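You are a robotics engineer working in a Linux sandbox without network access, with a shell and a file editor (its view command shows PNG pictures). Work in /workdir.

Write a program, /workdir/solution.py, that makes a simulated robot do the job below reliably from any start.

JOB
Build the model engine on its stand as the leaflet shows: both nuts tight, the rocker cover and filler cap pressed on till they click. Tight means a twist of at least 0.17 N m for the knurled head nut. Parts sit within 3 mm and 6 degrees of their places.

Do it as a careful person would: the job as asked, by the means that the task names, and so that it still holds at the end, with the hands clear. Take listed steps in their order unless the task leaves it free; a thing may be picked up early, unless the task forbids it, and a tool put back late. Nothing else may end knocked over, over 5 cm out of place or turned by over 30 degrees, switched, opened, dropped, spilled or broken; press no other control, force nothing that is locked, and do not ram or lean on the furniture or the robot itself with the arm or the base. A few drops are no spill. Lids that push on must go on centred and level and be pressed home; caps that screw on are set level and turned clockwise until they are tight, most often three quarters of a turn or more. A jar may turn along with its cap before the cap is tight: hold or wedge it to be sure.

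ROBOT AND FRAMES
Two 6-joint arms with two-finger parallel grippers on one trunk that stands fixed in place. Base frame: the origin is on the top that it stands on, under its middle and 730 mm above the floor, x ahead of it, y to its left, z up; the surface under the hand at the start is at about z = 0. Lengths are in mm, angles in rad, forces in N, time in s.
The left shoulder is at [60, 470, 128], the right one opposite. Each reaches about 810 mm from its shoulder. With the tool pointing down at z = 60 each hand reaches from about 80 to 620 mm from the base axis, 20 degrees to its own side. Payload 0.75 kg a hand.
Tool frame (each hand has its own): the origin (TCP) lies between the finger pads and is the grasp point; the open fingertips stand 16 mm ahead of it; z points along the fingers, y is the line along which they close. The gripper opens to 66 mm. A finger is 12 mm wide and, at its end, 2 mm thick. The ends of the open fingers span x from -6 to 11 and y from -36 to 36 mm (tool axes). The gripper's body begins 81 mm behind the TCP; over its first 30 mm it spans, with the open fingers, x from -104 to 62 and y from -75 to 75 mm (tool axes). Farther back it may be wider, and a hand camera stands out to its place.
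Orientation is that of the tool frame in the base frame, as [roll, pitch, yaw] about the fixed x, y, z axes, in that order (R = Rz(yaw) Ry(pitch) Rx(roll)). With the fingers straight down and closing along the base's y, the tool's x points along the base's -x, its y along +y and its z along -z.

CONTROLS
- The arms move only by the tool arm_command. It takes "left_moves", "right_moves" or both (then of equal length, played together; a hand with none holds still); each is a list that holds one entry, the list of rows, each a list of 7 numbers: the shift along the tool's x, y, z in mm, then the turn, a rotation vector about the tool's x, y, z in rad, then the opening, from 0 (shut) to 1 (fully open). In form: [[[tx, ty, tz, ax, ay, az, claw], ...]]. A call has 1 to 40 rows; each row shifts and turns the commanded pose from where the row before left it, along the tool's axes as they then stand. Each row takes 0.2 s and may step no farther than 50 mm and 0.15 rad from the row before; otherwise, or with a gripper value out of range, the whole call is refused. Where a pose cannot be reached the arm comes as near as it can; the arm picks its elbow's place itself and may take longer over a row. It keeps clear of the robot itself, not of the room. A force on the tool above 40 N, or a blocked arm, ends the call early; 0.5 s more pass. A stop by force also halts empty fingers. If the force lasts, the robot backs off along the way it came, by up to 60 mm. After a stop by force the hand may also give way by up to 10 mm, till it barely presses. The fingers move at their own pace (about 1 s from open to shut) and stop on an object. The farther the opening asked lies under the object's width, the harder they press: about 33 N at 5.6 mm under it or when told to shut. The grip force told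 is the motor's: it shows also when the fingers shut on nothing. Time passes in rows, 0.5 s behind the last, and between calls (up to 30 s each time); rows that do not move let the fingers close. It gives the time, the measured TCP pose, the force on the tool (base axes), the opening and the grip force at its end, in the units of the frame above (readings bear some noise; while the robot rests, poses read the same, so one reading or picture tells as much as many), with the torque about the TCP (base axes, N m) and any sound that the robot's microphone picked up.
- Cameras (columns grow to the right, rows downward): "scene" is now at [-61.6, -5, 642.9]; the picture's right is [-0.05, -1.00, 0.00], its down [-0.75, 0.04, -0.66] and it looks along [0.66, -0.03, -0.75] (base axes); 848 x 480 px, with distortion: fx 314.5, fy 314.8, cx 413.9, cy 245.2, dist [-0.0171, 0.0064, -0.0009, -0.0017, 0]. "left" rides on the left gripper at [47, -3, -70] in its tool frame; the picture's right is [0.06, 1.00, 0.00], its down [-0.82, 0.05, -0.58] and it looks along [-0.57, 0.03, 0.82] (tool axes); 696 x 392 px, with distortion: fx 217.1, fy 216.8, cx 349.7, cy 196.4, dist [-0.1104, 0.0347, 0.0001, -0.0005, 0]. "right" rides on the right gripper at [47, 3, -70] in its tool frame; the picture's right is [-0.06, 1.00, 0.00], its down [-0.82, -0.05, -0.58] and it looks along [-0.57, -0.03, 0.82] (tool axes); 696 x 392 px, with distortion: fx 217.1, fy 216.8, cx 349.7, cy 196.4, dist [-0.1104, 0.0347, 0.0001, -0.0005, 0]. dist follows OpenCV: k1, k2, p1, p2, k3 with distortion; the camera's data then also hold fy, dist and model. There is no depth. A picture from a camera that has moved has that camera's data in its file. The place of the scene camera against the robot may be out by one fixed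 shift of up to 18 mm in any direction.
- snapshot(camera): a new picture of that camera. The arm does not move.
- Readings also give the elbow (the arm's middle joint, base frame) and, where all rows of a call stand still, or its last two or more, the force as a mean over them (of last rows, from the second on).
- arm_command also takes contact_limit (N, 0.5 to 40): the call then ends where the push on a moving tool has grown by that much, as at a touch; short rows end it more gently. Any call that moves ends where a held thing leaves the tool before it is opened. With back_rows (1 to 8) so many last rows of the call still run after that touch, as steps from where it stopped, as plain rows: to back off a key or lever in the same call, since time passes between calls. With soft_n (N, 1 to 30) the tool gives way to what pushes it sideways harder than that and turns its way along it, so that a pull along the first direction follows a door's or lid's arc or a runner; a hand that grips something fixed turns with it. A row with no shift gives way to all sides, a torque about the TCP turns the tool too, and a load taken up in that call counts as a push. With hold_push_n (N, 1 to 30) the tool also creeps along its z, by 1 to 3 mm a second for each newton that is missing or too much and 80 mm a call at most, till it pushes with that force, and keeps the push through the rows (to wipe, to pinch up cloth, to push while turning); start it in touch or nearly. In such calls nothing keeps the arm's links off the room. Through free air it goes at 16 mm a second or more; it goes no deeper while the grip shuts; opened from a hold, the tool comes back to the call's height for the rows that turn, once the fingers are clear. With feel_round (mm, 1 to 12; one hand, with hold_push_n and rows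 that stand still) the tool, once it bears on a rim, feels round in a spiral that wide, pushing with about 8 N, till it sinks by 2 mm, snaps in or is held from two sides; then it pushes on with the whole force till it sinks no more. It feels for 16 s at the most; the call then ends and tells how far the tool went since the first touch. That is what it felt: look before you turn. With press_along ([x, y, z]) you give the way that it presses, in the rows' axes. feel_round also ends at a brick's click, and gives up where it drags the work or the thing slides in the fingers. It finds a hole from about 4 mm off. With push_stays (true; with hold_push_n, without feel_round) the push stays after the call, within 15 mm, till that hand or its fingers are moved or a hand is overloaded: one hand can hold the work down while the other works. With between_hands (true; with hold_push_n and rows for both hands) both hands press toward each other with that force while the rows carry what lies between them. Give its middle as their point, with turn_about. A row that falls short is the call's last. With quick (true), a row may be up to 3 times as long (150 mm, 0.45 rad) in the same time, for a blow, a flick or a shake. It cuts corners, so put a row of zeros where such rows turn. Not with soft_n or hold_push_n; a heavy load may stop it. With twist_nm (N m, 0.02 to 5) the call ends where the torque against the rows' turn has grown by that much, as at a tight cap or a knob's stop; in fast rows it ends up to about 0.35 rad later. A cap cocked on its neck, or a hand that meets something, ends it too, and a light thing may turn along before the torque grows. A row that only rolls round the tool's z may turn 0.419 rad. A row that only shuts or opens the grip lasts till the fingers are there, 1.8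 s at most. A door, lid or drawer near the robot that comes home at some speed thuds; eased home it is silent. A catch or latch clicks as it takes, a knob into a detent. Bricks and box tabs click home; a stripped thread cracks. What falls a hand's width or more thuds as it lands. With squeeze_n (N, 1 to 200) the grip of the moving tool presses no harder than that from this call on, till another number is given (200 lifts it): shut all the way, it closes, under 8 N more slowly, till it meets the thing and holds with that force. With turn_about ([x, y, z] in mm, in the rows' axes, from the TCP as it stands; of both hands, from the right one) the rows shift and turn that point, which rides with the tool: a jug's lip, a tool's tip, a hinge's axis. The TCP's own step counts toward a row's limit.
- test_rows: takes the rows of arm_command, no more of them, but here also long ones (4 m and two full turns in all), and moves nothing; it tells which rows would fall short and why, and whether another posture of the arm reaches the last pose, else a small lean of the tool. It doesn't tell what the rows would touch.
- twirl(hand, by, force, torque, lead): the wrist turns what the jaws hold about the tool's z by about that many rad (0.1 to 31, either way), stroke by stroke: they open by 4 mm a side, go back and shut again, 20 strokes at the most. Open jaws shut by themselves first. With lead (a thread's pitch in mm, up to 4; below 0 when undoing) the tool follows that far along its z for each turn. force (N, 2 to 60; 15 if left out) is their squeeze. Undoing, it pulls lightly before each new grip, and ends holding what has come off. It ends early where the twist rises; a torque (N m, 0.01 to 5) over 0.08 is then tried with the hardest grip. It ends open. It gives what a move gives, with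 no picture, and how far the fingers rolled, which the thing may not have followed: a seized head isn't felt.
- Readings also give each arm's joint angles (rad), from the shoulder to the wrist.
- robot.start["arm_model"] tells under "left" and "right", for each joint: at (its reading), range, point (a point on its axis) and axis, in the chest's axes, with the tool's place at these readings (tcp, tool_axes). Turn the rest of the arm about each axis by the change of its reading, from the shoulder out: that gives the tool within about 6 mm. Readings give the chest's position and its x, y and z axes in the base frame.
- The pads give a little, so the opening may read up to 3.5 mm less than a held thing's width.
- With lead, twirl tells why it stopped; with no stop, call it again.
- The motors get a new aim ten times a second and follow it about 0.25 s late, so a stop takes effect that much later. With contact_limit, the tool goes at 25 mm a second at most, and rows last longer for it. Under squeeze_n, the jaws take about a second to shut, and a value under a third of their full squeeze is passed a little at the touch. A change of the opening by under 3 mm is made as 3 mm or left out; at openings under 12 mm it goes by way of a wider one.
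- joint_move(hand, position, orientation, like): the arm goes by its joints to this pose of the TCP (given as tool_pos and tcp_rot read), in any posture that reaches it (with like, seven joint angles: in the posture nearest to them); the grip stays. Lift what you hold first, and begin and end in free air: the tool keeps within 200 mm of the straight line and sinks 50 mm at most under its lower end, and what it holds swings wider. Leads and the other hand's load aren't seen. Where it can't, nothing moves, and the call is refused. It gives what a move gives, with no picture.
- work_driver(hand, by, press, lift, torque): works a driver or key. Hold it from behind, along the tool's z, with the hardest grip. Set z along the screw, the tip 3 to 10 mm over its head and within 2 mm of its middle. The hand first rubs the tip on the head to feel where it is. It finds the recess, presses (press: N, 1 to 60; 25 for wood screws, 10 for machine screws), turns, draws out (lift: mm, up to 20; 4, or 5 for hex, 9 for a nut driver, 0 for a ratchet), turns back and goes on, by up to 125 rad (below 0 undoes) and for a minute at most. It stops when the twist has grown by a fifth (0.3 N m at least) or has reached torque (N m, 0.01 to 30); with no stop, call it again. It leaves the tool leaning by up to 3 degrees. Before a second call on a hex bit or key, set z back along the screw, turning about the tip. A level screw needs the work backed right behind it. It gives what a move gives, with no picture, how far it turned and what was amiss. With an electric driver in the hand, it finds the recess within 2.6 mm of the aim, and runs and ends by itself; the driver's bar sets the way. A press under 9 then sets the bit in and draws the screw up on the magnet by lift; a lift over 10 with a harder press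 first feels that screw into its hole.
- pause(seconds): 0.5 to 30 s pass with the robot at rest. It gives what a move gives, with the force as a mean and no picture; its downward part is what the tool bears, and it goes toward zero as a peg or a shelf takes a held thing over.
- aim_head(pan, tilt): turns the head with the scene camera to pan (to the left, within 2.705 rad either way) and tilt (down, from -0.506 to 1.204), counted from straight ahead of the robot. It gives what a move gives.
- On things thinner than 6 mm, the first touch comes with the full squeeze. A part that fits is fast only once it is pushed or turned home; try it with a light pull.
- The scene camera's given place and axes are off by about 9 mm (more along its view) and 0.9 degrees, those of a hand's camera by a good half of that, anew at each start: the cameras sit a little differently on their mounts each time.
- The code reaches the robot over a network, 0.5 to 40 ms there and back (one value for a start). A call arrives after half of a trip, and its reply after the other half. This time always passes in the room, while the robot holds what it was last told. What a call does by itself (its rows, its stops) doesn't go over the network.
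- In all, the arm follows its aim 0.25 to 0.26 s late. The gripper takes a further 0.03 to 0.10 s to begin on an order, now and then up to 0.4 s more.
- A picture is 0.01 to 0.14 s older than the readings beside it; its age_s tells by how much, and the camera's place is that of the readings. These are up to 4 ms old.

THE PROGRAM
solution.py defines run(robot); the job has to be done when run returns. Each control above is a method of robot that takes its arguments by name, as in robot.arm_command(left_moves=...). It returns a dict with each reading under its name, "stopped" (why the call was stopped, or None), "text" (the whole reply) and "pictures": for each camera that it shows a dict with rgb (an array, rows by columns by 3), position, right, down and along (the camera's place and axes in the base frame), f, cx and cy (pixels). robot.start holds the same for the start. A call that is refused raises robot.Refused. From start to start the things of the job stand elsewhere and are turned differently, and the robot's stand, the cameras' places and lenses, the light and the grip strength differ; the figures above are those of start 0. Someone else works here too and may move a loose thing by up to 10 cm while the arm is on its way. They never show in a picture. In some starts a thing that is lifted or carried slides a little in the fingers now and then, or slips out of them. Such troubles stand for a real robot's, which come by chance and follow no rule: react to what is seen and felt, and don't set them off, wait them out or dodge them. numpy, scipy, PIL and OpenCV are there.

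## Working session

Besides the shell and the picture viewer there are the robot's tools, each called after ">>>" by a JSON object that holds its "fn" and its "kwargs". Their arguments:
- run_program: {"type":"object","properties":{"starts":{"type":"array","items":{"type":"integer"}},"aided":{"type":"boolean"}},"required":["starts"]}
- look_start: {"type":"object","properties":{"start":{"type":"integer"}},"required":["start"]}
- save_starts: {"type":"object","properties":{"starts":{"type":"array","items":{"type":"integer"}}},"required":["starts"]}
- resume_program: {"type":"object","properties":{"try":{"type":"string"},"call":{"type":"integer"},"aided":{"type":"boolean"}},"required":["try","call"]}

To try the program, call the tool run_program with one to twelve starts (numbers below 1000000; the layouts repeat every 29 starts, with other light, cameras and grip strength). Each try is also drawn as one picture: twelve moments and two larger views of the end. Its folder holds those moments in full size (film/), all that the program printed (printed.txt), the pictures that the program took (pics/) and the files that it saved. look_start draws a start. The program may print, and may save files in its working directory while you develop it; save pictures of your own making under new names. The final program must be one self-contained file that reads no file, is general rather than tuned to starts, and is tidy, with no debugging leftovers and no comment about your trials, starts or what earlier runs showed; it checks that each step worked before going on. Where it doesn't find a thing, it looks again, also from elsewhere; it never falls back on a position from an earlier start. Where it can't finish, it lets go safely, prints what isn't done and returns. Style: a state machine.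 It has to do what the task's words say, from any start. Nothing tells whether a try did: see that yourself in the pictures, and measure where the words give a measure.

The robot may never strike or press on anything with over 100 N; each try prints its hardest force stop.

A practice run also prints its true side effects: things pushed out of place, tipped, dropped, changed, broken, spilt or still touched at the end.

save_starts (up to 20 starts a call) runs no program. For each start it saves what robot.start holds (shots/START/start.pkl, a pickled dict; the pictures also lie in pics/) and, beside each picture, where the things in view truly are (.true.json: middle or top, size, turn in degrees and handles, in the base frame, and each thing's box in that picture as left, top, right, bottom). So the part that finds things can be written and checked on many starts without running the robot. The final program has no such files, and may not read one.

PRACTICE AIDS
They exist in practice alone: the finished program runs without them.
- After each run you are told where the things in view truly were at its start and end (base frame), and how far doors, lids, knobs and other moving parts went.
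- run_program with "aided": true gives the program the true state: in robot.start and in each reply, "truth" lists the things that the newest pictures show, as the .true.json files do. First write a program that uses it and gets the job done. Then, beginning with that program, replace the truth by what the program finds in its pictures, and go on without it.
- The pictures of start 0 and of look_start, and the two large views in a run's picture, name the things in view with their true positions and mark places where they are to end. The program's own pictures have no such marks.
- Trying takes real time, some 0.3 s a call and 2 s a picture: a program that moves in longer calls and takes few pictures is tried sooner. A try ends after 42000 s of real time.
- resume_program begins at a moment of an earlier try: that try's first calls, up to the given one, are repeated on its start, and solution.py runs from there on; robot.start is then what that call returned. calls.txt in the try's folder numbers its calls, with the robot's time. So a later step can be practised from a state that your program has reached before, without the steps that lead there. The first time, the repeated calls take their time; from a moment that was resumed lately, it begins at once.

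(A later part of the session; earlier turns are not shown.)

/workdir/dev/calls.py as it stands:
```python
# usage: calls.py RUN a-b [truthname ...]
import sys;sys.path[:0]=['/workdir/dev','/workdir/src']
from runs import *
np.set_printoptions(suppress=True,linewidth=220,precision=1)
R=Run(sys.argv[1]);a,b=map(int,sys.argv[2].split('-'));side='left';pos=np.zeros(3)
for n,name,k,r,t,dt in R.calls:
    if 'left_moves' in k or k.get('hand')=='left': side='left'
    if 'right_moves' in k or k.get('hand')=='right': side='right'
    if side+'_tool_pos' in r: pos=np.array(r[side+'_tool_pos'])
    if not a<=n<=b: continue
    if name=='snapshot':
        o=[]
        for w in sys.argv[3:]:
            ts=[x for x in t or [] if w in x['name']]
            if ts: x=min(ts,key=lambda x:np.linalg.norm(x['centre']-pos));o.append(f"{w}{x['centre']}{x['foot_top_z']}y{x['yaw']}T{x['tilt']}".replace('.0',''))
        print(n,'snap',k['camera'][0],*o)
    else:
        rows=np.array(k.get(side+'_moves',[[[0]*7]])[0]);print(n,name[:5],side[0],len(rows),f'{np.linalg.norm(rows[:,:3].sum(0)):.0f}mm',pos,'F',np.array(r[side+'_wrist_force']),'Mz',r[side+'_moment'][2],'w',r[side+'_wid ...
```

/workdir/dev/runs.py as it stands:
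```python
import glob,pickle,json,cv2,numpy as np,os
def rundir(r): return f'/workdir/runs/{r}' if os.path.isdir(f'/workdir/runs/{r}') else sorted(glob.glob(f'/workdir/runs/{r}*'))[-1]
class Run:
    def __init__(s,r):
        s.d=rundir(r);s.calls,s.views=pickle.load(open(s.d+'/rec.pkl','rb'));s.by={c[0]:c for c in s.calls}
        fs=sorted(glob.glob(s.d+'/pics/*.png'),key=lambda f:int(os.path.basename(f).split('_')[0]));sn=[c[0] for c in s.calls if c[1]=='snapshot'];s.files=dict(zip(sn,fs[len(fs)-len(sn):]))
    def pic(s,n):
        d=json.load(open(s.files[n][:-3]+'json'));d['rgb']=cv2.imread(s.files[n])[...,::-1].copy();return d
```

```bash
cd /workdir && cat src/m_job.py src/g_arm.py
```

```text
from l_handling import *
# ----------------------------------------------------------------------------
# The job, as a state machine: each state does one thing and names the next
# ----------------------------------------------------------------------------


class Job:
    MOST_SETBACKS, MOST_MOVES, MOST_PLACES, MOST_STROKES = 5, 10, 45, 16

    def __init__(self, robot):
        self.robot, self.world = robot, World(robot)
        self.scout = Scout(self.world)
        self.steps = [(kind, seat) for kind in KINDS for seat in kind.seats]
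        self.handling, self.trouble = None, ''
        self.setbacks = self.moves = self.drags = self.strokes = 0

    def run(self, state):
        while state:
            try:
                state = state()
            except (Setback, Stopped, self.robot.Refused) as trouble:
                print('Setback:', trouble)
                self.trouble, self.setbacks = str(trouble), self.setbacks + 1
                if state == self.finish:
                    break
                state = self.recover if self.setbacks <= self.MOST_SETBACKS else self.finish
        if self.steps:
            print(f'Given up ({self.trouble}). Not done:', ', '.join(kind.name for kind, _ in self.steps))
        else:
            print('The engine is built.')

    def give_up(self, trouble):
        self.trouble = trouble
        return self.finish

    def survey(self):
        for arm in self.world.arms:
            arm.take_aim(arm.linkage.angles(PARKED[arm.side]))
        for pan in (0.0, 0.25, -0.25):
            self.scout.survey(pan)
            if self.world.stand.found and self.world.named('radiator').found:
                break
        return self.calibrate if self.world.stand.found else self.give_up('the stand was not found')

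    def calibrate(self):
        for arm in self.world.arms:
            if not arm.calibrated:
                park(self.world, arm)
                if self.scout.calibrate(arm) < 4:
                    raise Setback(f'the {arm.side} camera did not see the parts')
                arm.calibrated = True
        return self.search

    def search(self):
        if self.scout.missing(large=True):
            park(self.world)
            self.scout.survey(0.15 * (self.setbacks % 3 - 1))
        if not self.world.stand.found:
            raise Setback('the stand was not found')
        self.scout.search(self.MOST_PLACES)
        if not self.loose_parts():
            raise Setback(f'no {self.steps[0][0].name} was found')
        return self.choose

    def loose_parts(self):
        return [part for part in self.world.present() if part.kind is self.steps[0][0] and not part.mounted]

    def choose(self):
        if not self.steps:
            return self.finish
        world, (kind, seat), self.handling = self.world, self.steps[0], None
        if not self.loose_parts() or not world.stand.found:
            return self.search
        self.moves += 1
        if self.moves > self.MOST_MOVES:
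            return self.give_up(f'the {kind.name} could not be brought to its place')
        move = StandPlanner(world).next_move(0.8 + 0.1 * self.drags) if kind is KINDS[0] else Move()
        if not move.arm:
            place = world.named(kind.host).world @ pose(seat)
            for part in sorted(self.loose_parts(), key=lambda part: (round(tilt_of(part.world)), part.middle[0])):
                move = Planner(world, part, place).next_move()
                if move.arm:
                    break
            else:
                for part in self.loose_parts():
                    part.found = False
                raise Setback(f'the {kind.name} is out of reach')
        self.handling, self.strokes = Handling(world, move, seat), 0
        return self.pick

    def pick(self):
        handling = self.handling
        if not handling.reach():
            return self.choose if handling.part.found else self.search
        handling.take()
        if handling.kind is STAND:
            return self.drag
        return self.insert if handling.move.mounts else self.set_down

    def drag(self):
        self.drags += 1
        self.handling.drag()
        return self.choose

    def set_down(self):
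        self.handling.set_down()
        return self.choose if self.handling.part.found else self.search

    def insert(self):
        self.handling.carry()
        self.handling.insert()
        self.handling.part.mounted = True
        return self.fasten()

    def fasten(self):
        return {'piston': self.push, 'nut': self.screw}.get(self.handling.kind.name, self.check)

    def push(self):
        if not self.handling.push_piston():
            raise Setback('the piston stuck in its bore')
        return self.check

    def screw(self):
        self.strokes += 1
        if self.strokes == 1:
            self.handling.face_nut()
        if self.strokes > self.MOST_STROKES:
            return self.give_up('the nut did not get tight')
        return self.tighten if self.handling.stroke(slowly=self.strokes > 5) or self.strokes > 9 else self.screw

    def tighten(self):
        return self.check if self.handling.tighten() else self.screw

    def check(self):
        """Sees that the part sits in its place; one that went home but does not show is sought on the table."""
        handling, part = self.handling, self.handling.part
        if not handling.look_at_seat():
            part.found = False
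            self.scout.search(5)
            if not part.mounted:
                raise Setback(f'the {part.name} fell off its seat')
            print(f'The {part.name} was felt to go home and is not on the table, but does not show on its seat.')
        elif not handling.in_place():
            part.hand_to(GROUND)
            part.mounted = False
            raise Setback(f'the {part.name} is not home')
        part.found = True
        self.steps.pop(0)
        self.handling, self.setbacks, self.moves = None, 0, 0
        return self.choose

    def recover(self):
        """Frees the hands after a setback, and takes the job up again where it stands."""
        if not all(arm.calibrated for arm in self.world.arms):
            return self.calibrate if self.world.stand.found else self.survey
        handling = self.handling
        if handling is None:
            return self.search
        arm, part = handling.arm, handling.part
        arm.read(self.robot.pause(seconds=1.0))
        if part.held and part.kind is not STAND and arm.width > part.kind.width - 7:
            handling.rise(15)
            return self.insert if handling.move.mounts else self.set_down
        arm.jaws(max(arm.opening, part.kind.width + 8))
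        if part.held:
            handling.write_off()
        if part.mounted:
            return self.fasten()
        handling.rise(30)
        return self.choose if part.found else self.search

    def finish(self):
        """Puts down what is still in a hand, and takes the hands clear."""
        handling = self.handling
        if handling and handling.part.held and handling.kind is STAND:
            handling.release(GROUND, WIDEST)
        elif handling and handling.part.held:
            handling.move = replace(handling.move, goal=handling.move.start)
            handling.set_down()
        if self.world.board.found:
            park(self.world)


def run(robot):
    job = Job(robot)
    job.run(job.survey)
from f_picture import *
# ----------------------------------------------------------------------------
# One arm: moving it in spite of friction, and what it feels
# ----------------------------------------------------------------------------


def camera_pose(data):
    axes = Rotation.from_matrix(np.array([data['right'], data['down'], data['along']]).T).as_matrix()
    return pose(data['position'], axes)


class Stopped(Exception):
    """A move ended early, or did not get where it should."""


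class Arm:
    STIFFNESS = np.array([70, 250, 215, 80, 75, 12]) * 1e3
    BAND, BAND_PER_LEVER = np.array([3, 4, 7, 3, 1.5, 4.5]) / 1e3, np.array([0, 6, 0, 0, 0, 0]) / 1e3
    DROOP_PER_LEVER = np.array([0, -11, -11, 0, 0, 0]) / 1e3
    LEAST_RUN = np.array([8, 0, 0, 12, 12, 16]) / 1e3
    WRIST_REACH, ELBOW_ASIDE, TOUCH = 601.0, 545.0, 6.0
    CREEP = 0.2  # how far the hand drifts outward in a step down

    def __init__(self, robot, side, belief):
        start = robot.start
        self.robot, self.side = robot, side
        self.linkage = Linkage(start['arm_model'][side], np.array(start['chest position']))
        self.tool = TrueTool(belief, self.linkage)
        self.heard = ''
        self.read(start)
        self.mount = inverse(self.reading) @ camera_pose(start['pictures'][side])
        self.camera = Frame(belief, self.tool, self.mount, spread((3, 3, 7), 0.35))
        self.aim, self.aim_known = self.motors, False
        self.bias = np.zeros(6)
        self.opening, self.calibrated = WIDEST, False

    def read(self, reply):
        self.reply = reply
        self.stands_at(pose(reply[self.side + '_tool_pos'],
                            Rotation.from_euler('xyz', reply[self.side + '_tcp_rot']).as_matrix()))
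        self.width = reply[self.side + '_width']
        self.force, self.moment = (np.array(reply[self.side + name]) for name in ('_wrist_force', '_moment'))
        self.heard += str(reply.get('heard') or '')

    def stands_at(self, reading):
        self.reading, self.motors = reading, self.linkage.angles(reading)
        self.tool.moved_to(self.motors)

    def strain(self, world):
        """How near a pose lies to the arm's limits: 0 when easy, over 1 when out of reach."""
        q = self.tool.motors_for(world)
        stretch = length(apply(world, -self.linkage.links[2] * Z) - self.linkage.shoulder)
        elbow = self.linkage.shoulder[1] + self.linkage.links[0] * np.sin(q[1]) * np.sin(q[0])
        room = ((self.WRIST_REACH - stretch) / 25, (self.ELBOW_ASIDE + elbow) / 30, (2.75 - q[2]) / 0.3,
                (2.0 - abs(q[3])) / 0.5, (2.15 - q[4]) / 0.05, (q[4] - 0.2) / 0.3, (2.95 - abs(q[5])) / 0.4)
        return max(0.0, 1 - min(room))

    def may_go(self, world):
        """Asks the robot about a pose near the arm's foot or the camera's mast, as it keeps clear of them by itself."""
        points = apply(world, hand_points(WIDEST))
        to_foot, to_mast = self.linkage.shoulder * (1, 1, 0.1) - points, points * (-1, -1, 0)
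        to_body = min(np.vstack([to_foot[length(to_foot).argmin()], to_mast[length(to_mast).argmin()]]), key=length)
        if length(to_body) > 150 or length(to_foot).min() < 105:
            return length(to_body) > 150
        goal = self.tool.motors_for(pose(4 * unit(to_body)) @ world)
        way = [self.linkage.tool(q) for q in np.linspace(self.aim, goal, 10)]
        rows = [twist_of(inverse(a) @ b).tolist() + [self.claw] for a, b in zip(way, way[1:])]
        verdict = self.robot.test_rows(**{self.side + '_moves': [rows]})['text']
        return not re.search(rf'short: row [\d, ]*{len(rows)} ', verdict)

    def friction(self, q):
        """The middle and half the width of the band in which the aim may lead a joint without moving it."""
        levers = self.linkage.levers(q)
        return self.bias + self.DROOP_PER_LEVER * levers, self.BAND + self.BAND_PER_LEVER * np.abs(levers)

    def take_aim(self, aim):
        """Sets the aim outright, after a control that has moved it by itself."""
        tool = self.linkage.tool(aim)
        try:
            self.read(self.robot.joint_move(hand=self.side, position=tool[:3, 3].tolist(),
                                            orientation=Rotation.from_matrix(tool[:3, :3]).as_euler('xyz').tolist()))
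            self.aim, self.aim_known = aim, not self.reply['stopped']
        except self.robot.Refused:
            self.aim_known = False
        if not self.aim_known:
            self.aim = self.motors

    @property
    def claw(self):
        return float(np.clip(self.opening / WIDEST, 0, 1))

    def play(self, rows, **how):
        """Runs rows, and tells why they were stopped."""
        for first in range(0, len(rows), 40):
            self.read(self.robot.arm_command(**{self.side + '_moves': [rows[first:first + 40]]}, **how))
            if self.reply['stopped']:
                self.aim, self.aim_known = self.motors, False
                break
        return self.reply['stopped']

    def rows_to(self, aims):
        rows = []
        for aim in aims:
            a, b = self.linkage.tool(self.aim), self.linkage.tool(aim)
            step = twist_of(inverse(a) @ b)
            count = int(max(length(step[:3]) / 48, length(step[3:]) / 0.145)) + 1
            way = [blend(a, b, i / count) for i in range(count + 1)]
            rows += [twist_of(inverse(c) @ d).tolist() + [self.claw] for c, d in zip(way, way[1:])]
            self.aim = aim
        return rows

    def send(self, aims, still=0):
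        if self.play(self.rows_to(aims + aims[-1:] * still)):
            raise Stopped(self.reply['stopped'])

    def aims_for(self, way):
        """Aims that lead each joint along a way of motor angles by as much as its friction takes."""
        if not self.aim_known:
            self.take_aim(self.motors + self.friction(self.motors)[0])
        lead, last, aims = 0, self.motors, []
        for q in way:
            middle, band = self.friction(q)
            lead, last = np.clip(lead + (q - last) / 0.0015, -1, 1), q
            aims.append(q + middle + lead * band)
        return aims

    def follow(self, way, still=0):
        """Moves through free air, and learns from where the joints come to rest."""
        before = way[-2] if len(way) > 1 else self.motors
        self.send(self.aims_for(way), still)
        if length(self.linkage.tool(way[-1])[:3, 3] - self.reading[:3, 3]) > 18:
            self.aim, self.aim_known = self.motors, False
            raise Stopped('the arm fell short')
        if self.force[2] > self.TOUCH:
            return
        middle, band = self.friction(self.motors)
        lead = self.aim - self.motors - middle
        moved = np.abs(way[-1] - before) > 0.002
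        self.bias += np.where(moved, 0.6 * (lead - band * np.sign(way[-1] - before)), lead - np.clip(lead, -band, band))
        self.bias = np.clip(self.bias, -0.025, 0.025)

    def straight_way(self, goal, stride):
        here = self.tool.world
        step = twist_of(inverse(here) @ goal)
        count = int(max(length(step[:3]) / stride, length(step[3:]) / 0.1) * 1.5) + 1
        return [self.tool.motors_for(blend(here, goal, s))
                for s in np.sin(np.linspace(0, np.pi / 2, count + 1)[1:]) ** 2]

    def go(self, goal, stride=25.0, still=0):
        self.follow(self.straight_way(goal, stride), still)

    def come_down(self, goal):
        """Comes to a pose afresh from above, each joint from the same side, as friction allows no small step."""
        q = self.tool.motors_for(goal)
        away = self.tool.motors_for(pose(11 * Z) @ goal) - q
        away += np.where(away < -0.004, -1, 1) * np.maximum(self.LEAST_RUN - np.abs(away), 0)
        self.follow([q + share * away for share in (1, 1, 1, 0.65, 0.3, 0)])

    def push(self, goal, force=NIL, point=NIL):
        """Goes towards a pose as far as it can, with so much more lead as a force at a point of the tool takes."""
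        force = self.tool.world[:3, :3].T @ force
        lead = self.linkage.jacobian(self.motors).T @ np.r_[force, cross(point, force)] / self.STIFFNESS
        self.send([aim + lead for aim in self.aims_for(self.straight_way(goal, 6))], 1)

    def jaws(self, opening, squeeze=200):
        """Lets the arm go slack, and then moves the fingers."""
        rows = self.rows_to(self.aims_for([self.motors]))
        self.opening = opening
        if self.play(rows + [[0.0] * 6 + [self.claw]], squeeze_n=squeeze):
            raise Stopped(self.reply['stopped'])

    def roll(self, angle, pace=0.41, **how):
        """Turns the hand about its own axis to an angle of the last joint, and tells why it was stopped."""
        self.aims_for([])
        by = float(angle - self.aim[5])
        count = int(abs(by) / pace) + 1
        self.aim = np.r_[self.aim[:5], angle]
        return self.play([[0.0] * 5 + [by / count, self.claw]] * count, **how)
```

>>> {"fn": "run_program", "kwargs": {"starts": [112,113], "aided": true}}

```text
start 112: the program ran to its end; ended at 855 s after 867 calls; force stops 0; side effects: none; picture: runs/033_start112/film.png
truly, at the start (base frame, mm): engine display stand middle [349.0, -21.0, 70.0], turned -91.0 degrees; model engine block middle [470.0, 180.0, 30.0], turned -91.0 degrees; model piston middle [269.0, 207.0, 21.0], turned -42.0 degrees; model piston middle [243.0, 38.0, 21.0], turned -80.0 degrees; model piston middle [235.0, -3.0, 21.0], turned 83.0 degrees; model piston middle [244.0, 80.0, 21.0], turned 17.0 degrees; model head gasket middle [385.0, 182.0, 19.0], turned -91.0 degrees; model cylinder head middle [443.0, -237.0, 28.0], turned -91.0 degrees; model air cleaner middle [301.0, -319.0, 18.0], turned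 -41.0 degrees; model exhaust stack middle [430.0, -329.0, 39.0], turned -24.0 degrees; model radiator core middle [448.0, 298.0, 54.0], turned -91.0 degrees; model oil filter middle [333.0, 334.0, 26.0], turned -57.0 degrees; knurled head nut middle [299.0, -444.0, 7.0], turned 114.0 degrees; knurled head nut middle [243.0, -346.0, 16.0], turned 168.0 degrees; model rocker cover middle [222.0, -68.0, 21.0], turned 163.0 degrees; model filler cap middle [309.0, -374.0, 16.0], turned -176.0 degrees
truly, at the end (base frame, mm): engine display stand middle [349.0, -21.0, 70.0], turned -92.0 degrees; model engine block middle [348.0, -30.0, 74.0], turned 88.0 degrees; model piston middle [269.0, 207.0, 21.0], turned -42.0 degrees; model piston middle [243.0, 38.0, 21.0], turned -80.0 degrees; model piston middle [235.0, -4.0, 21.0], turned 83.0 degrees; model piston middle [244.0, 80.0, 21.0], turned 17.0 degrees; model head gasket middle [348.0, -30.0, 96.0], turned 88.0 degrees; model cylinder head middle [353.0, -29.0, 116.0], turned -92.0 degrees; model air cleaner middle [301.0, -319.0, 18.0], turned -41.0 degrees; model exhaust stack middle [430.0, -330.0, 39.0], turned -24.0 degrees; model radiator core middle [448.0, 298.0, 54.0], turned -91.0 degrees; model oil filter middle [334.0, 334.0, 26.0], turned -57.0 degrees; knurled head nut middle [299.0, -444.0, 7.0], turned 114.0 degrees; knurled head nut middle [243.0, -346.0, 16.0], turned 168.0 degrees; model rocker cover middle [222.0, -68.0, 21.0], turned 163.0 degrees; model filler cap middle [310.0, -375.0, 16.0], turned -176.0 degrees
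LEFT [] the head would not go onto its seat

start 113: the program ran to its end; ended at 626 s after 663 calls; force stops 0; side effects: none; picture: runs/033_start113/film.png
truly, at the start (base frame, mm): engine display stand middle [362.0, -39.0, 70.0], turned -90.0 degrees; model engine block middle [463.0, 96.0, 30.0], turned 86.0 degrees; model piston middle [507.0, 300.0, 21.0], turned -83.0 degrees; model piston middle [303.0, 182.0, 21.0], turned -160.0 degrees; model piston middle [243.0, 259.0, 21.0], turned -155.0 degrees; model piston middle [462.0, 225.0, 21.0], turned 145.0 degrees; model head gasket middle [392.0, 165.0, 19.0], turned -90.0 degrees; model cylinder head middle [461.0, -252.0, 28.0], turned -90.0 degrees; model air cleaner middle [271.0, -227.0, 18.0], turned 59.0 degrees; model exhaust stack middle [437.0, -425.0, 39.0], turned -2.0 degrees; model radiator core middle [452.0, 283.0, 54.0], turned -90.0 degrees; model oil filter middle [210.0, 171.0, 26.0], turned 34.0 degrees; knurled head nut middle [260.0, 116.0, 16.0], turned -149.0 degrees; knurled head nut middle [248.0, 3.0, 16.0], turned -48.0 degrees; model rocker cover middle [216.0, -343.0, 21.0], turned -48.0 degrees; model filler cap middle [373.0, -238.0, 16.0], turned 26.0 degrees
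truly, at the end (base frame, mm): engine display stand middle [361.0, -39.0, 70.0], turned -91.0 degrees; model engine block middle [361.0, -46.0, 74.0], turned 89.0 degrees; model piston middle [507.0, 300.0, 21.0], turned -83.0 degrees; model piston middle [303.0, 182.0, 21.0], turned -160.0 degrees; model piston middle [243.0, 259.0, 21.0], turned -155.0 degrees; model piston middle [462.0, 225.0, 21.0], turned 145.0 degrees; model head gasket middle [290.0, -28.0, 24.0], turned -83.0 degrees; model cylinder head middle [461.0, -252.0, 28.0], turned -90.0 degrees; model air cleaner middle [271.0, -227.0, 18.0], turned 59.0 degrees; model exhaust stack middle [437.0, -425.0, 39.0], turned -2.0 degrees; model radiator core middle [452.0, 283.0, 54.0], turned -90.0 degrees; model oil filter middle [210.0, 171.0, 26.0], turned 34.0 degrees; knurled head nut middle [260.0, 116.0, 16.0], turned -149.0 degrees; knurled head nut middle [248.0, 3.0, 16.0], turned -48.0 degrees; model rocker cover middle [216.0, -343.0, 21.0], turned -48.0 degrees; model filler cap middle [373.0, -238.0, 16.0], turned 26.0 degrees
LEFT ['gasket', 'head'] the gasket is out of reach
```

```bash
cd /workdir && grep -h -E "TRIAL|Setback" runs/033_start112/log.txt; echo; grep -h -E "TRIAL|Setback" runs/033_start113/log.txt
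```

```text
TRIAL block W at -2.1/0.6 [-0.   0.5] > -5.0/0.7
TRIAL block H at -1.7/1.1 [-0.2 -0.3] > -5.3/1.6
TRIAL block V at -4.0/4.2 [0.6 0.4] > -12.4/4.0
TRIAL block W at 13.3/1.1 [ 1.9 -3. ]
TRIAL block H at -4.3/2.3 [0.5 0.2] > -9.9/3.2
TRIAL block V at -1.0/0.1 [ 1.  -1.1] > -1.0/0.1 > -1.0/0.0 > -0.9/0.0 > -0.8/0.1
TRIAL block W at -1.4/0.3 [ 0.2 -1.2] > -7.4/0.3
TRIAL block H at -5.9/0.0 [-0.6  0.2]
TRIAL block V at 11.3/0.1 [-0.1 -0.7]
TRIAL block W at -2.7/1.9 [-0.1 -0.1] > -10.5/2.5
TRIAL gasket W at 11.9/0.3 [ 1.1 -0.5]
TRIAL gasket H at -0.6/0.2 [-0.8  0.6] > -5.5/0.1
Setback: stopped in row 4 (left hand): the held thing left the tool; the commanded pose is now the measured one
TRIAL head W at 11.4/0.0 [1.9 0.7]
TRIAL head H at -6.2/0.5 [ 0.1 -0.2]
TRIAL head V at -5.5/0.8 [-0.  -0.7]
TRIAL head W at 11.2/0.3 [ 1.4 -0.7]
TRIAL head H at -5.9/1.3 [-0.2  0.1]
TRIAL head V at 12.0/0.5 [-0.6 -0.6]
TRIAL head W at -5.5/0.9 [ 0.2 -0.6]
TRIAL head H at -4.5/0.7 [ 0.5 -0.1]
TRIAL head V at -6.6/0.6 [-0.2 -1.1]
TRIAL head W at -5.3/0.2 [-0.4 -0.9]
Setback: the head would not go onto its seat
TRIAL head W at 10.6/0.5 [1.4 0.2]
TRIAL head H at -2.9/0.0 [0.  0.3] > -2.8/0.1 > -2.6/0.1 > -2.4/0.2 > -6.6/0.1
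TRIAL head V at -5.2/0.8 [0.3 0. ]
TRIAL head W at -5.2/0.1 [-0.2 -1.4]
TRIAL head H at -2.2/0.2 [1.1 0.3] > -2.4/0.1 > -3.7/1.5 > -2.5/0.9 > -2.4/0.5
TRIAL head V at 10.3/0.2 [-1.   0.8]
TRIAL head W at -3.5/1.1 [ 0.9 -0.5] > -7.9/1.1
TRIAL head H at 10.5/0.0 [ 1.7 -0.2]
TRIAL head V at 10.7/0.4 [1.6 3.8]
TRIAL head W at -3.2/1.2 [ 1.2 -0.1] > -7.6/1.5

Setback: stopped in row 6 (left hand): the held thing left the tool; the commanded pose is now the measured one
TRIAL block W at -0.7/0.4 [ 1.5 -1. ] > -7.9/0.2
TRIAL block H at -2.8/1.3 [0.4 0.4] > -7.8/1.2
TRIAL block V at 12.2/0.4 [-0.6 -3.1]
TRIAL block W at -9.0/0.2 [ 1.4 -0. ]
TRIAL block H at -2.0/1.3 [ 0.9 -0.6] > 0.7/2.0 > 1.1/2.7 > 0.3/2.2 > -7.5/2.4
TRIAL block V at 12.4/0.4 [-1. -0.]
TRIAL block W at -2.0/1.1 [ 0.5 -0.4] > -5.0/1.2
TRIAL block H at 3.7/0.3 [ 0.9 -0.7]
TRIAL block V at 21.7/1.1 [-0.   0.2]
TRIAL block W at 12.5/0.7 [-0.9 -1.3]
TRIAL gasket W at 11.7/0.0 [-0.2  1.8]
TRIAL gasket H at 15.5/0.2 [-0.6  0.2]
TRIAL gasket V at 15.1/0.2 [-1.  -0.1]
TRIAL gasket W at 14.3/0.1 [ 1.8 -1.5]
TRIAL gasket H at 0.6/12.4 [ 0.  -0.6] > 0.6/11.9 > 0.3/12.2 > -0.1/12.9 > 0.7/12.0
TRIAL gasket V at -6.1/0.8 [ 0.4 -1.4]
TRIAL gasket W at -5.8/1.3 [ 0.6 -1.7]
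TRIAL gasket H at 11.7/0.0 [ 1.6 -0. ]
TRIAL gasket V at -7.5/7.6 [-0.3 -1.1] > -14.2/8.0
TRIAL gasket W at -6.0/1.6 [-0.2 -2.4]
Setback: stopped in row 4 (left hand): the held thing left the tool; the commanded pose is now the measured one
Setback: the gasket is out of reach
Setback: the gasket is out of reach
```

```bash
cd /workdir && cat dev/brief.sh dev/lg.sh; grep -n -E "TRIAL|Setback" runs/033_start113/log.txt | tail -16; tail -n 5 runs/033_start113/log.txt | cut -c1-200
```

```text
#!/bin/bash
# brief.sh RUN : one line per part
python3 - "$1" <<'P'
import sys,re
L=open(f'/workdir/runs/{sys.argv[1]}/log.txt').read().split('\n');out=[];cur='';ns=0
def flush():
    global cur
    if cur: out.append(cur)
    cur=''
for l in L:
    l=re.sub(r' +',' ',l).replace('[ ','[')
    m=re.match(r'== \[(\d+)\] t=(\d+) real=\d+ (\w+) ?(.*?)( me .*)?$',l)
    if m:
        n,t,s,k=m.group(1,2,3,4)
        if s=='PICK': flush();cur=f'[{n}] {k.strip()[-7:]}'
        elif s in('SEARCH','RECOVER','DRAG','SET_DOWN','FINISH','REVIEW'): cur+=f' {s}[{n},t{t}]'
        elif s=='SCREW': cur+='.'
        continue
    if l.startswith(' move'): m=re.search(r'(left|right) cost (\S+) mounts (\w+) lean (\[.*?\])',l);cur+=f' {m[1][0]}{m[2]} {m[4].replace(" ","")} '
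    elif l.startswith(' align'): cur+='a'
    elif l.startswith(' rim'): cur+=' RIM'+l.split()[1]+' '
    elif l.startswith(' end'): cur+=l.replace(' 0. ]',']').replace(' -0. ]',']')
    elif l.startswith(' share'): cur+=' |'+l[7:]
    elif l.startswith(' seated'):
        v=[abs(float(x)) for x in l[l.index('[')+1:-1].split()]
        if max(v)>1.5 and not cur.endswith(l[l.index('['):]): cur+=l[l.index('['):]
    elif 'nut miss' in l: cur+=','
    elif l.startswith(' tighten'): cur+=' T'+''.join(l.split()[-4:])
    elif l.startswith(' inspect'): cur+='i'
    elif l.startswith(' ADOPT'): cur+='+'
    elif l.startswith('Setback'): cur+=' !!'+l[9:70]
    elif 'heard' in l: cur+=' '+re.search(r"'heard': '(.*?)'",l)[1].upper()
    elif 'stopped in' in l: cur+=' STOP'+l.split()[0]+l.split(':')[1][:22]
    elif l.startswith(('END','Traceback','Given','STOPPED','The eng')) or 'Error' in l: flush();out.append(l)
flush();print('\n'.join(out))
P
#!/bin/bash
# lg.sh RUN FROMCALL [TOCALL] [v]: log lines between calls (without look lines unless v)
awk -v a=$2 -v b=${3:-99999} -v v=$4 'match($0,/\[[0-9]+\]/){n=substr($0,RSTART+1,RLENGTH-2)+0} n>=a&&n<=b&&(v!=""||$0!~/\] look/)' /workdir/runs/$1/log.txt | sed 's/\.0,/,/g; s/\.0\]/]/g; s/  */ /g' | cut -c1-175
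164:TRIAL block H at 3.7/0.3 [ 0.9 -0.7]
177:TRIAL block V at 21.7/1.1 [-0.   0.2]
188:TRIAL block W at 12.5/0.7 [-0.9 -1.3]
259:TRIAL gasket W at 11.7/0.0 [-0.2  1.8]
270:TRIAL gasket H at 15.5/0.2 [-0.6  0.2]
276:TRIAL gasket V at 15.1/0.2 [-1.  -0.1]
282:TRIAL gasket W at 14.3/0.1 [ 1.8 -1.5]
312:TRIAL gasket H at 0.6/12.4 [ 0.  -0.6] > 0.6/11.9 > 0.3/12.2 > -0.1/12.9 > 0.7/12.0
331:TRIAL gasket V at -6.1/0.8 [ 0.4 -1.4]
345:TRIAL gasket W at -5.8/1.3 [ 0.6 -1.7]
354:TRIAL gasket H at 11.7/0.0 [ 1.6 -0. ]
375:TRIAL gasket V at -7.5/7.6 [-0.3 -1.1] > -14.2/8.0
386:TRIAL gasket W at -6.0/1.6 [-0.2 -2.4]
546:Setback: stopped in row 4 (left hand): the held thing left the tool; the commanded pose is now the measured one
550:Setback: the gasket is out of reach
554:Setback: the gasket is out of reach
Setback: the gasket is out of reach
== [663] t=626 real=1395 RECOVER gasket 
STOPPED BY TEST
Given up (the gasket is out of reach). Not done: gasket, head
END 663 626.5 1395 36
```

View /workdir/runs/033_start113/film.png

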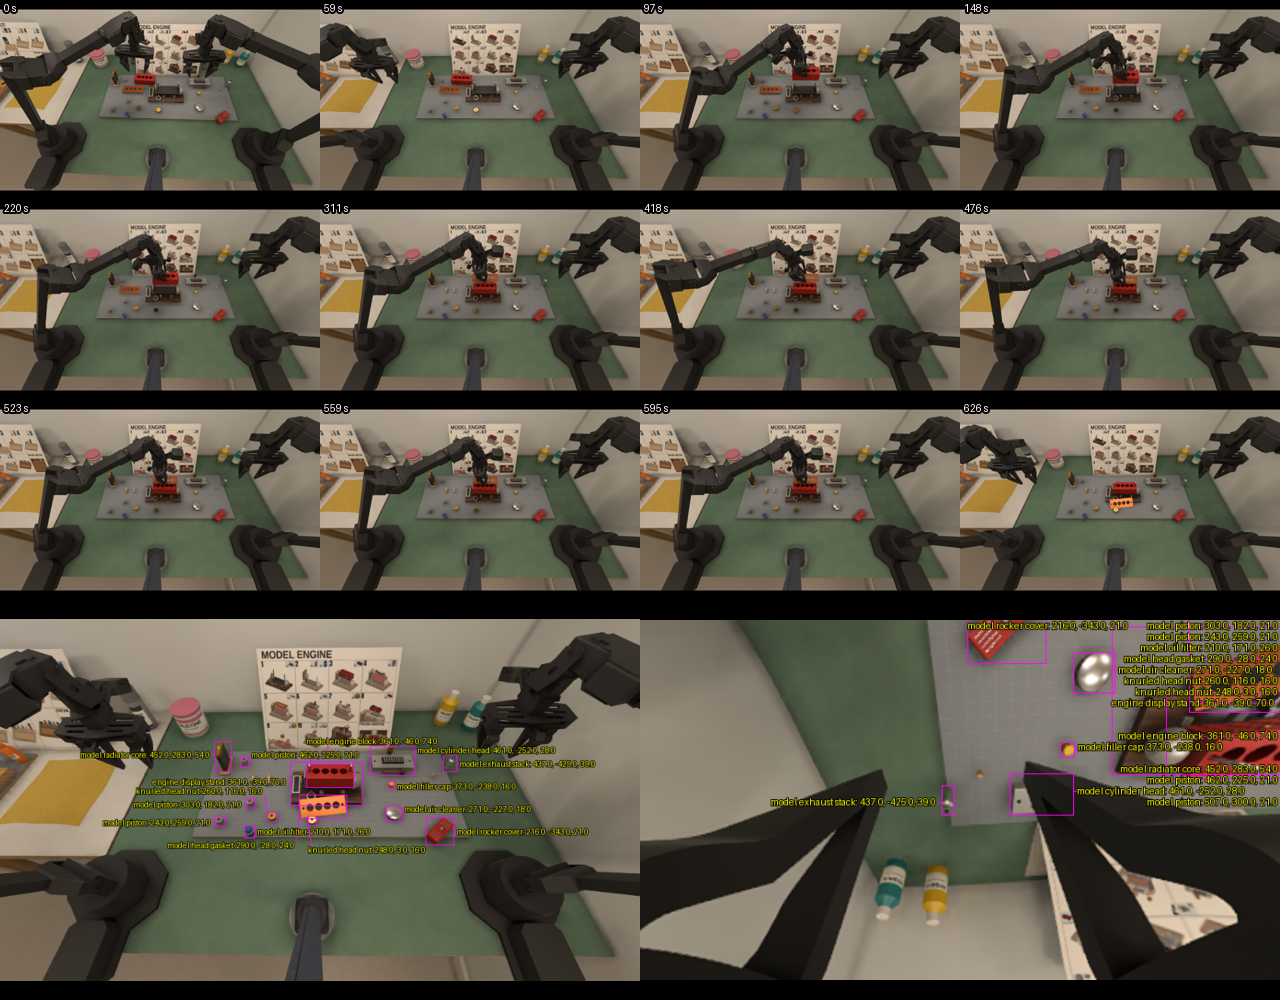

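```bash
cd /workdir && sed -n 386,548p runs/033_start113/log.txt | grep -v "\] look" | sed 's/  */ /g' | cut -c1-130 | head -120
```

```text
TRIAL gasket W at -6.0/1.6 [-0.2 -2.4]
 align [0. 0. 0.] [ 0.8 1. -0. ] -0.1 4.1
 align [0. 0. 0.] [-1.3 -0.4 0. ] -0.1 1.2
 align [0. 0. 0.] [-2.1 -0.4 0. ] -0.2 3.3
 align [0. 0. 0.] [ 0.6 -1. 0. ] -0.1 5.4
 align [0. 0. 0.] [ 0.6 1.1 -0. ] 0.3 4.1
 align [0. 0. 0.] [ 0.2 2.7 -0. ] -0.2 2.9
 sink 5.0 F0 -> 36.4 [ 0.3 0.9 -0. ] [-0.3 -1. 6.2]
 rim 1.2 [ 0.2 1.1 -0. ] -> 0.3 [ 0.1 1.5 -0. ] 0.0
 align [0. 0. 0.] [-0.9 0.6 -0. ] -0.1 4.7
 align [0. 0. 0.] [-0.7 -0.3 0. ] 0.2 4.3
 sink 5.0 F0 -> 34.6 [-0.5 -0.9 0. ] [ 1.6 -3.1 1.4]
 sink 5.0 F0 -> 27.0 [-0.7 -0.4 0. ] [ 3.1 -1.9 1.9]
 sink 5.0 F0 -> 22.2 [-0.4 -0.8 0. ] [ 1. -0.1 2.5]
 sink 3.7 F0 -> 19.4 [-0.5 -0.9 0. ] [ 1. -1.3 2.5]
 askew 3.3
 sink 7.9 F0 -> 14.9 [-0.6 -1.4 0. ] [0.8 2.1 7.2]
 sink 3.4 F0 -> 9.2 [-0.4 -0.9 0. ] [ 1.2 -0.7 2.9]
 askew 8.7
 end 9.2 [-0.6 9.4 -0.1] 0.1
 rim -25.8 [-2. 8.7 -0.1] -> -25.8 [-2. 8.7 -0.1] 0.1
 align [0.2 0.2 0. ] [-0.8 -0.8 0. ] -0.1 13.2
 align [0.2 0.2 0. ] [ 0.5 1.6 -0. ] 0.1 12.2
 align [0.2 0.2 0. ] [-1.5 -0.3 0. ] -0.1 14.1
 align [0.2 0.2 0. ] [ 0.2 1.5 -0. ] -0.2 12.4
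 align [0.2 0.2 0. ] [-1.3 -0.9 0. ] -0.1 18.0
 align [0.2 0.2 0. ] [ 0.9 0.9 -0. ] 0.3 13.9
 sink 5.0 F0 -> 52.9 [ 0.5 1. -0. ] [ 5. -8.8 1.2]
 rim 17.6 [ 0.6 1. -0. ] -> 17.6 [ 0.6 1. -0. ] 0.0
 align [ 0.2 -0.2 0. ] [ 2.2 0.1 -0. ] 0.3 7.2
 align [ 0.2 -0.2 0. ] [ 0.9 0.6 -0. ] 0.4 8.5
 align [ 0.2 -0.2 0. ] [ 1.3 -0.1 -0. ] 0.1 9.6
 sink 5.0 F0 -> 44.4 [ 0.7 -0.8 -0. ] [ 5.6 -7.1 0.3]
 rim 9.3 [ 0.9 -0.6 -0. ] -> 9.3 [ 0.9 -0.6 -0. ] 0.0
 align [0. 0. 0.] [ 1.6 3. -0. ] 0.6 4.8
 align [0. 0. 0.] [ 1. 1.4 -0. ] 0.1 6.7
 align [0. 0. 0.] [-0.7 0.1 0. ] 0.1 5.7
 sink 5.0 F0 -> 37.9 [-1.2 0.4 0. ] [ 5.2 -5.5 1.6]
 sink 5.0 F0 -> 37.0 [-0.8 0.1 0. ] [ 4.4 -6.6 0.9]
 rim 1.6 [-1.3 0.3 0. ] -> 0.4 [-1.3 0.7 0. ] 0.1
 align [ 0.2 -0.5 0. ] [ 0.8 0. -0. ] 0.1 9.7
 align [ 0.2 -0.5 0. ] [ 1.4 -0.2 -0. ] -0.0 6.9
 align [ 0.2 -0.5 0. ] [ 1.4 -1.6 0. ] 0.3 6.6
 align [ 0.2 -0.5 0. ] [-0.1 -0.9 0. ] -0.0 11.5
 sink 5.0 F0 -> 49.1 [ 0.1 -1.2 0. ] [ 5.5 -8.3 1.7]
 rim 13.8 [-0.3 -0.8 0. ] -> 13.8 [-0.3 -0.8 0. ] 0.1
 align [-0.2 1. 0. ] [-0.3 0.7 -0. ] 0.3 5.9
 sink 5.0 F0 -> 37.0 [-1.2 1.3 -0. ] [ 4.9 -8.3 0.7]
 sink 5.0 F0 -> 36.1 [-1.3 1.5 -0. ] [ 6.2 -7.7 1.9]
 rim 0.6 [-1.4 1.6 -0. ] -> 0.2 [-1.4 1.8 -0. ] 0.1
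 align [ 0.8 -1. 0. ] [ 1.5 -2.2 0. ] -0.0 13.1
 align [ 0.8 -1. 0. ] [ 2. 0.5 -0. ] 0.1 10.5
 align [ 0.8 -1. 0. ] [ 1.7 -1.8 0. ] 0.0 9.3
 align [ 0.8 -1. 0. ] [ 2.2 -3.1 0. ] -0.0 13.0
 align [ 0.8 -1. 0. ] [ 1.2 -2.4 0. ] 0.1 12.0
 align [ 0.8 -1. 0. ] [ 0.1 -2.1 0. ] -0.2 10.6
 sink 5.0 F0 -> 46.6 [-0. -1.5 0. ] [ 5.7 -6.6 1.3]
 rim 11.3 [-0.1 -1.2 0. ] -> 11.3 [-0.1 -1.2 0. ] 0.1
 [654] arm_command stopped in row 4 (left hand): the held thing left the tool; the commanded pose is now the measured one {}
Setback: stopped in row 4 (left hand): the held thing left the tool; the commanded pose is now the measured one
== [654] t=614 real=1383 RECOVER gasket me [304.2 -44.8 158. ] z157.3 y89.1 T0.9 | true [358.0, -46.0, 158.0] [156.0, 159.0] y-91.
 ADOPT gasket 0.64 True me [288.9 -27.2 18.8] z18.1 y96.8 T0.1 | true [290.0, -28.0, 24.0] [9.0, 39.0] y-83.0 T32
```

```bash
cd /workdir && sed -n 400,548p runs/033_start113/log.txt | sed 's/  */ /g' | cut -c1-200 | sed -n '8,40p;135,150p'; python3 dev/calls.py 033_start113 648-656 | cut -c1-250
```

```text
 [472] look l gasket:191,0.76,0.2 block:77,0.90,1.2
 [475] look l gasket:191,0.83,0.1
 [476] look s gasket:97,0.78,0.3 stand:292,0.80,0.4 diator:110,0.62,0.1 block:169,0.88,0.6 head:302,0.83,0.1 cover:120,0.91,0.1
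 [478] look l gasket:191,0.81,0.1
 align [0. 0. 0.] [-0.9 0.6 -0. ] -0.1 4.7
 [480] look l gasket:191,0.84,0.1
 align [0. 0. 0.] [-0.7 -0.3 0. ] 0.2 4.3
 sink 5.0 F0 -> 34.6 [-0.5 -0.9 0. ] [ 1.6 -3.1 1.4]
 sink 5.0 F0 -> 27.0 [-0.7 -0.4 0. ] [ 3.1 -1.9 1.9]
 sink 5.0 F0 -> 22.2 [-0.4 -0.8 0. ] [ 1. -0.1 2.5]
 sink 3.7 F0 -> 19.4 [-0.5 -0.9 0. ] [ 1. -1.3 2.5]
 [485] look l gasket:169,0.87,3.9
 askew 3.3
 sink 7.9 F0 -> 14.9 [-0.6 -1.4 0. ] [0.8 2.1 7.2]
 sink 3.4 F0 -> 9.2 [-0.4 -0.9 0. ] [ 1.2 -0.7 2.9]
 [488] look l gasket:163,0.88,0.7 stand:24,0.64,0.4
 askew 8.7
 end 9.2 [-0.6 9.4 -0.1] 0.1
 [489] look l gasket:172,0.81,0.3 stand:24,0.69,0.6
 rim -25.8 [-2. 8.7 -0.1] -> -25.8 [-2. 8.7 -0.1] 0.1
 [492] look l gasket:191,0.84,2.7
 [494] look l gasket:192,0.80,0.7
 [495] look s stand:317,0.81,0.4 diator:55,0.63,0.1 block:248,0.90,0.6 head:302,0.83,0.1 cover:120,0.91,0.1
 [497] look l gasket:192,0.80,0.3
 [499] look l gasket:192,0.72,0.2 block:66,0.95,0.6
 [501] look l gasket:191,0.76,0.2 stand:21,0.82,0.6 block:61,0.87,3.3
 [504] look l gasket:190,0.83,1.6
 [505] look s gasket:96,0.73,0.6 stand:299,0.79,0.7 diator:64,0.68,0.1 block:204,0.88,0.5 head:302,0.84,0.1 cover:120,0.90,0.1
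 [507] look l gasket:190,0.83,0.1
 align [0.2 0.2 0. ] [-0.8 -0.8 0. ] -0.1 13.2
 [509] look l gasket:190,0.84,0.1
 align [0.2 0.2 0. ] [ 0.5 1.6 -0. ] 0.1 12.2
 [511] look l gasket:190,0.83,0.1
 [641] look l gasket:190,0.81,0.2
 align [ 0.8 -1. 0. ] [ 1.2 -2.4 0. ] 0.1 12.0
 [643] look l gasket:190,0.82,0.1
 align [ 0.8 -1. 0. ] [ 0.1 -2.1 0. ] -0.2 10.6
 sink 5.0 F0 -> 46.6 [-0. -1.5 0. ] [ 5.7 -6.6 1.3]
 [645] look l gasket:190,0.83,0.1
 rim 11.3 [-0.1 -1.2 0. ] -> 11.3 [-0.1 -1.2 0. ] 0.1
 [648] look l gasket:190,0.82,0.1
 [650] look l gasket:190,0.79,0.2
 [651] look s stand:313,0.80,0.2 diator:83,0.65,0.1 block:248,0.90,0.4 head:302,0.83,0.1 cover:120,0.91,0.0
 [653] look l gasket:190,0.81,0.5
 [654] arm_command stopped in row 4 (left hand): the held thing left the tool; the commanded pose is now the measured one {}
Setback: stopped in row 4 (left hand): the held thing left the tool; the commanded pose is now the measured one
== [654] t=614 real=1383 RECOVER gasket me [304.2 -44.8 158. ] z157.3 y89.1 T0.9 | true [358.0, -46.0, 158.0] [156.0, 159.0] y-91.0 T1
 ADOPT gasket 0.64 True me [288.9 -27.2 18.8] z18.1 y96.8 T0.1 | true [290.0, -28.0, 24.0] [9.0, 39.0] y-83.0 T32
648 snap l
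649 arm_c l 4 7mm [357.1 -47.4 186.3] F [-4.7  6.9 -2.3] Mz -0.06 w 51.6  
650 snap l
651 snap s
652 arm_c l 4 7mm [355.2 -47.9 178.7] F [-3.5  4.7 -1.6] Mz 0.06 w 51.6  
653 snap l
654 arm_c l 5 58mm [304.4 -47.9 178.9] F [ 1.6 -2.2  1.2] Mz -0.02 w 27.8  stopped in row 4 (left hand): the held thing left 
655 pause l 1 0mm [303.9 -48.8 179.1] F [ 0.1 -0.2 -0.2] Mz 0.03 w 4.3  
656 joint l 1 0mm [304.4 -49.5 174.5] F [ 2.4 -4.5  0.5] Mz 0.02 w 0.0  
```

```bash
cd /workdir && cat dev/sub.py; grep -h "CHECK head\|CHOOSE.*nut" runs/032_start10*/log.txt | head -4 | cut -c1-200; grep -h "CHECK block" runs/032_start10*/log.txt | cut -c1-200; sed -n 1,140p src/c_kit.py
```

```text
import re
def path(p): return '/workdir/src/'+p+'.py' if '/' not in p else p
def sub(p,a,b,n=1):
    p=path(p);s=open(p).read();assert a in s,(p,a);open(p,'w').write(s.replace(a,b) if n==0 else s.replace(a,b,n))
def redef(p,name,new,nth=0):
    """replace a def/class (by name) with new text ('' deletes)"""
    p=path(p);L=open(p).read().split('\n');i=[i for i,l in enumerate(L) if re.match(rf'\s*(def|class) {name}\b',l)][nth];ind=len(L[i])-len(L[i].lstrip());j=i+1
    while j<len(L) and (not L[j].strip() or len(L[j])-len(L[j].lstrip())>ind): j+=1
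    if new:
        while not L[j-1].strip(): j-=1
    L[i:j]=new.strip('\n').split('\n') if new else [];open(p,'w').write('\n'.join(L).rstrip('\n')+'\n')
== [572] t=605 real=1186 CHECK head me [345.1 -19.1 109.6] z96.1 y65.9 T0.0 | true [344.0, -21.0, 116.0] [97.0, 135.0] y66.0 T0
== [574] t=607 real=1188 CHOOSE nut 
== [672] t=772 real=1856 CHOOSE nut 
== [880] t=780 real=1532 CHECK head me [273.9   3.9 109.4] z95.8 y56.8 T0.3 | true [278.0, 6.0, 116.0] [97.0, 135.0] y57.0 T0
== [267] t=316 real=522 CHECK block me [347.9 -20.8  73.8] z52.8 y-114.2 T0.1 | true [348.0, -24.0, 74.0] [53.0, 95.0] y66.0 T0
== [534] t=460 real=768 CHECK block me [275.8   2.6  73.6] z52.6 y57.2 T0.1 | true [279.0, 3.0, 75.0] [53.0, 97.0] y-122.0 T2
from b_shape import *
# ----------------------------------------------------------------------------
# The kit. Each part's origin is the middle of its underside; the stand's lies
# under the middle of the engine, with x away from the radiator.
# ----------------------------------------------------------------------------

BOARD_TOP, RISERS, FEET = 9.0, 8.5, 4.0
BOARD_HALF = np.array([160.0, 380.0])
STUDS, STUD_TIP = (-56.0, 56.0), 10.5  # the place of each, and the length of its thinner end
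BORES = {-37.5: 17.0, -12.5: 10.0, 12.5: 10.0, 37.5: 17.0}  # the place of each, and the height of its floor
PLATE = (-65, 65, -26, 26)
BASE_TOP, DECK_TOP, BLOCK_TOP, GASKET_TOP, HEAD_TOP, STUD_TOP = 16.0, 44.0, 86.0, 87.5, 107.5, 121.0


def board_shape():
    s = Shape()
    s.rectangle(-160, 160, -380, 380, BOARD_TOP, (50, 110), NOT_GREEN)
    return s


def fixtures_shape():
    """What is fixed to the board: the radiator's holder, the gasket's risers and a peg."""
    s = Shape()
    s.box(52, 128, 314, 346, 0, 21)
    for y in (187, 237):
        s.box(12, 48, y - 4, y + 4, 0, BOARD_TOP + RISERS)
    s.drum(44, -329, 7, 0, 23)
    return s


def leaflet_shape():
    """The card that leans back from its foot behind the board."""
    s = Shape()
    top = np.array([161.0, 0.0, 256.0])
    corners = [216 * Y, -216 * Y, top - 216 * Y, top + 216 * Y]
    for i in range(4):
        s.line(corners[i], corners[(i + 1) % 4], 40, LIGHT)
    for step in range(24):
        s.box(top[0] * step / 24, top[0], -216, 216, 0, top[2] * (step + 1) / 24)
    return s


def robot_shape():
    """The feet of the arms and of the camera's mast, in the base frame."""
    s = Shape()
    for y in (-465, 470):
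        s.drum(40, y, 122, 0, 25)
        s.drum(50, y, 75, 0, 170)
    s.drum(0, 0, 55, 0, 30)
    s.drum(-5, 0, 42, 0, 250)
    return s


def stand_shape():
    s = Shape()
    base = (-111.8, 95.8, -57.7, 57.7)
    s.box(*base, FEET, BASE_TOP)
    s.rectangle(*base, BASE_TOP, (40, 22), RED, 'far', 1.5)
    s.rectangle(*base, FEET, (40, 22), DARK, 'foot', 1.5)
    s.box(-109, -85, -33, 33, BASE_TOP, 26.2)
    s.rectangle(-109, -85, -33, 33, 26.2, (8, 22), LIGHT)
    s.rectangle(-104.4, -89.6, -28.3, 28.3, 26.2, (6, 20), DARK)
    s.drum(-52, -42, 13.6, BASE_TOP, 26.4)
    s.circle(-52, -42, 26.4, 13.6, 28, LIGHT)
    s.circle(-52, -42, 26.4, 10.0, 24, DARK)
    s.box(-66, 66, -26, 26, 40, DECK_TOP)
    s.box(-58, 58, -21, 21, BASE_TOP, DECK_TOP)
    for side in (-1, 1):
        s.line((-60, 25.8 * side, DECK_TOP), (60, 25.8 * side, DECK_TOP), 16, ANY)
        for x in (-22, 40):
            s.rectangle(x - 5.7, x + 5.7, *sorted((31.6 * side, 18 * side)), 25.6, (4, 5), LIGHT)
    for x in STUDS:
        s.drum(x, 0, 2.8, DECK_TOP, STUD_TOP)
        s.rod(x, 0, DECK_TOP, 120, 2.75, 20, ANY)
    s.box(66, 78, -27, 27, 18, 72)
    s.box(78, 92, -21, 21, 24, 66)
    s.box(-72, -66, -16, 16, 24, 82)
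    s.box(-82, -77, -23, 23, 42, 86)
    return s


def block_shape():
    s = Shape()
    s.box(*PLATE, 0, 42)
    s.rectangle(*PLATE, 42, (36, 16), RED)
    s.rectangle(*PLATE, 0.2, (30, 14), RED, 'foot')
    s.uprights(*PLATE, 0, 42, 12, RED)
    for x in BORES:
        s.circle(x, 0, 42, 10.3, 24, DARK)
    for x in STUDS:
        s.circle(x, 0, 42, 3.5, 12, DARK)
    s.patch(lattice((-50, -25, 0, 25, 50), (-19, 19), [42]), Z, SCARLET)
    for side in (-1, 1):
        s.patch(lattice((-50, -25, 0, 25, 50), [26 * side], (8, 34)), side * Y, SCARLET)
    return s


def gasket_shape():
    s = Shape()
    s.box(*PLATE, -0.5, 1.5)
    s.rectangle(*PLATE, 1.5, (36, 16), RED, 'far')
    s.rectangle(*PLATE, 0.5, (36, 16), RED, 'foot')
    for x in BORES:
        s.circle(x, 0, 1.5, 10.25, 24, ANY)
    for x in STUDS:
        s.circle(x, 0, 1.5, 3.45, 12, ANY)
    s.patch(lattice((-50, -25, 0, 25, 50), (-19, 19), [1.5]), Z, COPPER)
    return s


def head_shape():
    s = Shape()
    s.box(*PLATE, 0, 20)
    s.rectangle(*PLATE, 20, (36, 16), LIGHT)
    s.uprights(*PLATE, 0, 20, 5, ANY)
    s.rectangle(*PLATE, 0, (20, 10), ANY, 'foot')
    for x in STUDS:
        s.circle(x, 0, 20, 3.55, 14, DARK)
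    rail = (-33.4, 33.4, -11.4, 11.4)
    s.box(*rail, 19, 27)
    s.rectangle(*rail, 27, (24, 10), DARK, 'far')
    s.rectangle(*rail, 20, (24, 10), DARK, 'foot')
    s.drum(0, 44, 9.4, 8, 28)
    s.drum(0, 44, 5.3, 27, 38)
    s.rod(0, 44, 13, 28, 9.4, 8, YELLOW)
    s.rod(0, 44, 29, 38, 5.3, 4, YELLOW)
    s.circle(0, 44, 28, 9.4, 18, YELLOW, 'far')
    s.circle(0, 44, 38, 5.3, 16, ANY)
    s.box(-24, 24, 26, 40, 8, 15)
    s.drum(28, -38.5, 7.7, 3, 15.5)
    s.drum(28, -38.5, 4, 14, 27)
    s.rod(28, -38.5, 3, 15.5, 7.7, 5, RED)
    s.circle(28, -38.5, 15.5, 7.7, 18, RED, 'far')
    s.circle(28, -38.5, 27, 4, 14, ANY)
    s.box(-31, 31, -43, -26, 4, 12)
    s.patch(lattice((-45, 0, 45), (-19, 19), [20]), Z, GREY)
    s.patch((0, 44, 28) + 7 * ring(6), Z, BRASS)
    return s
```

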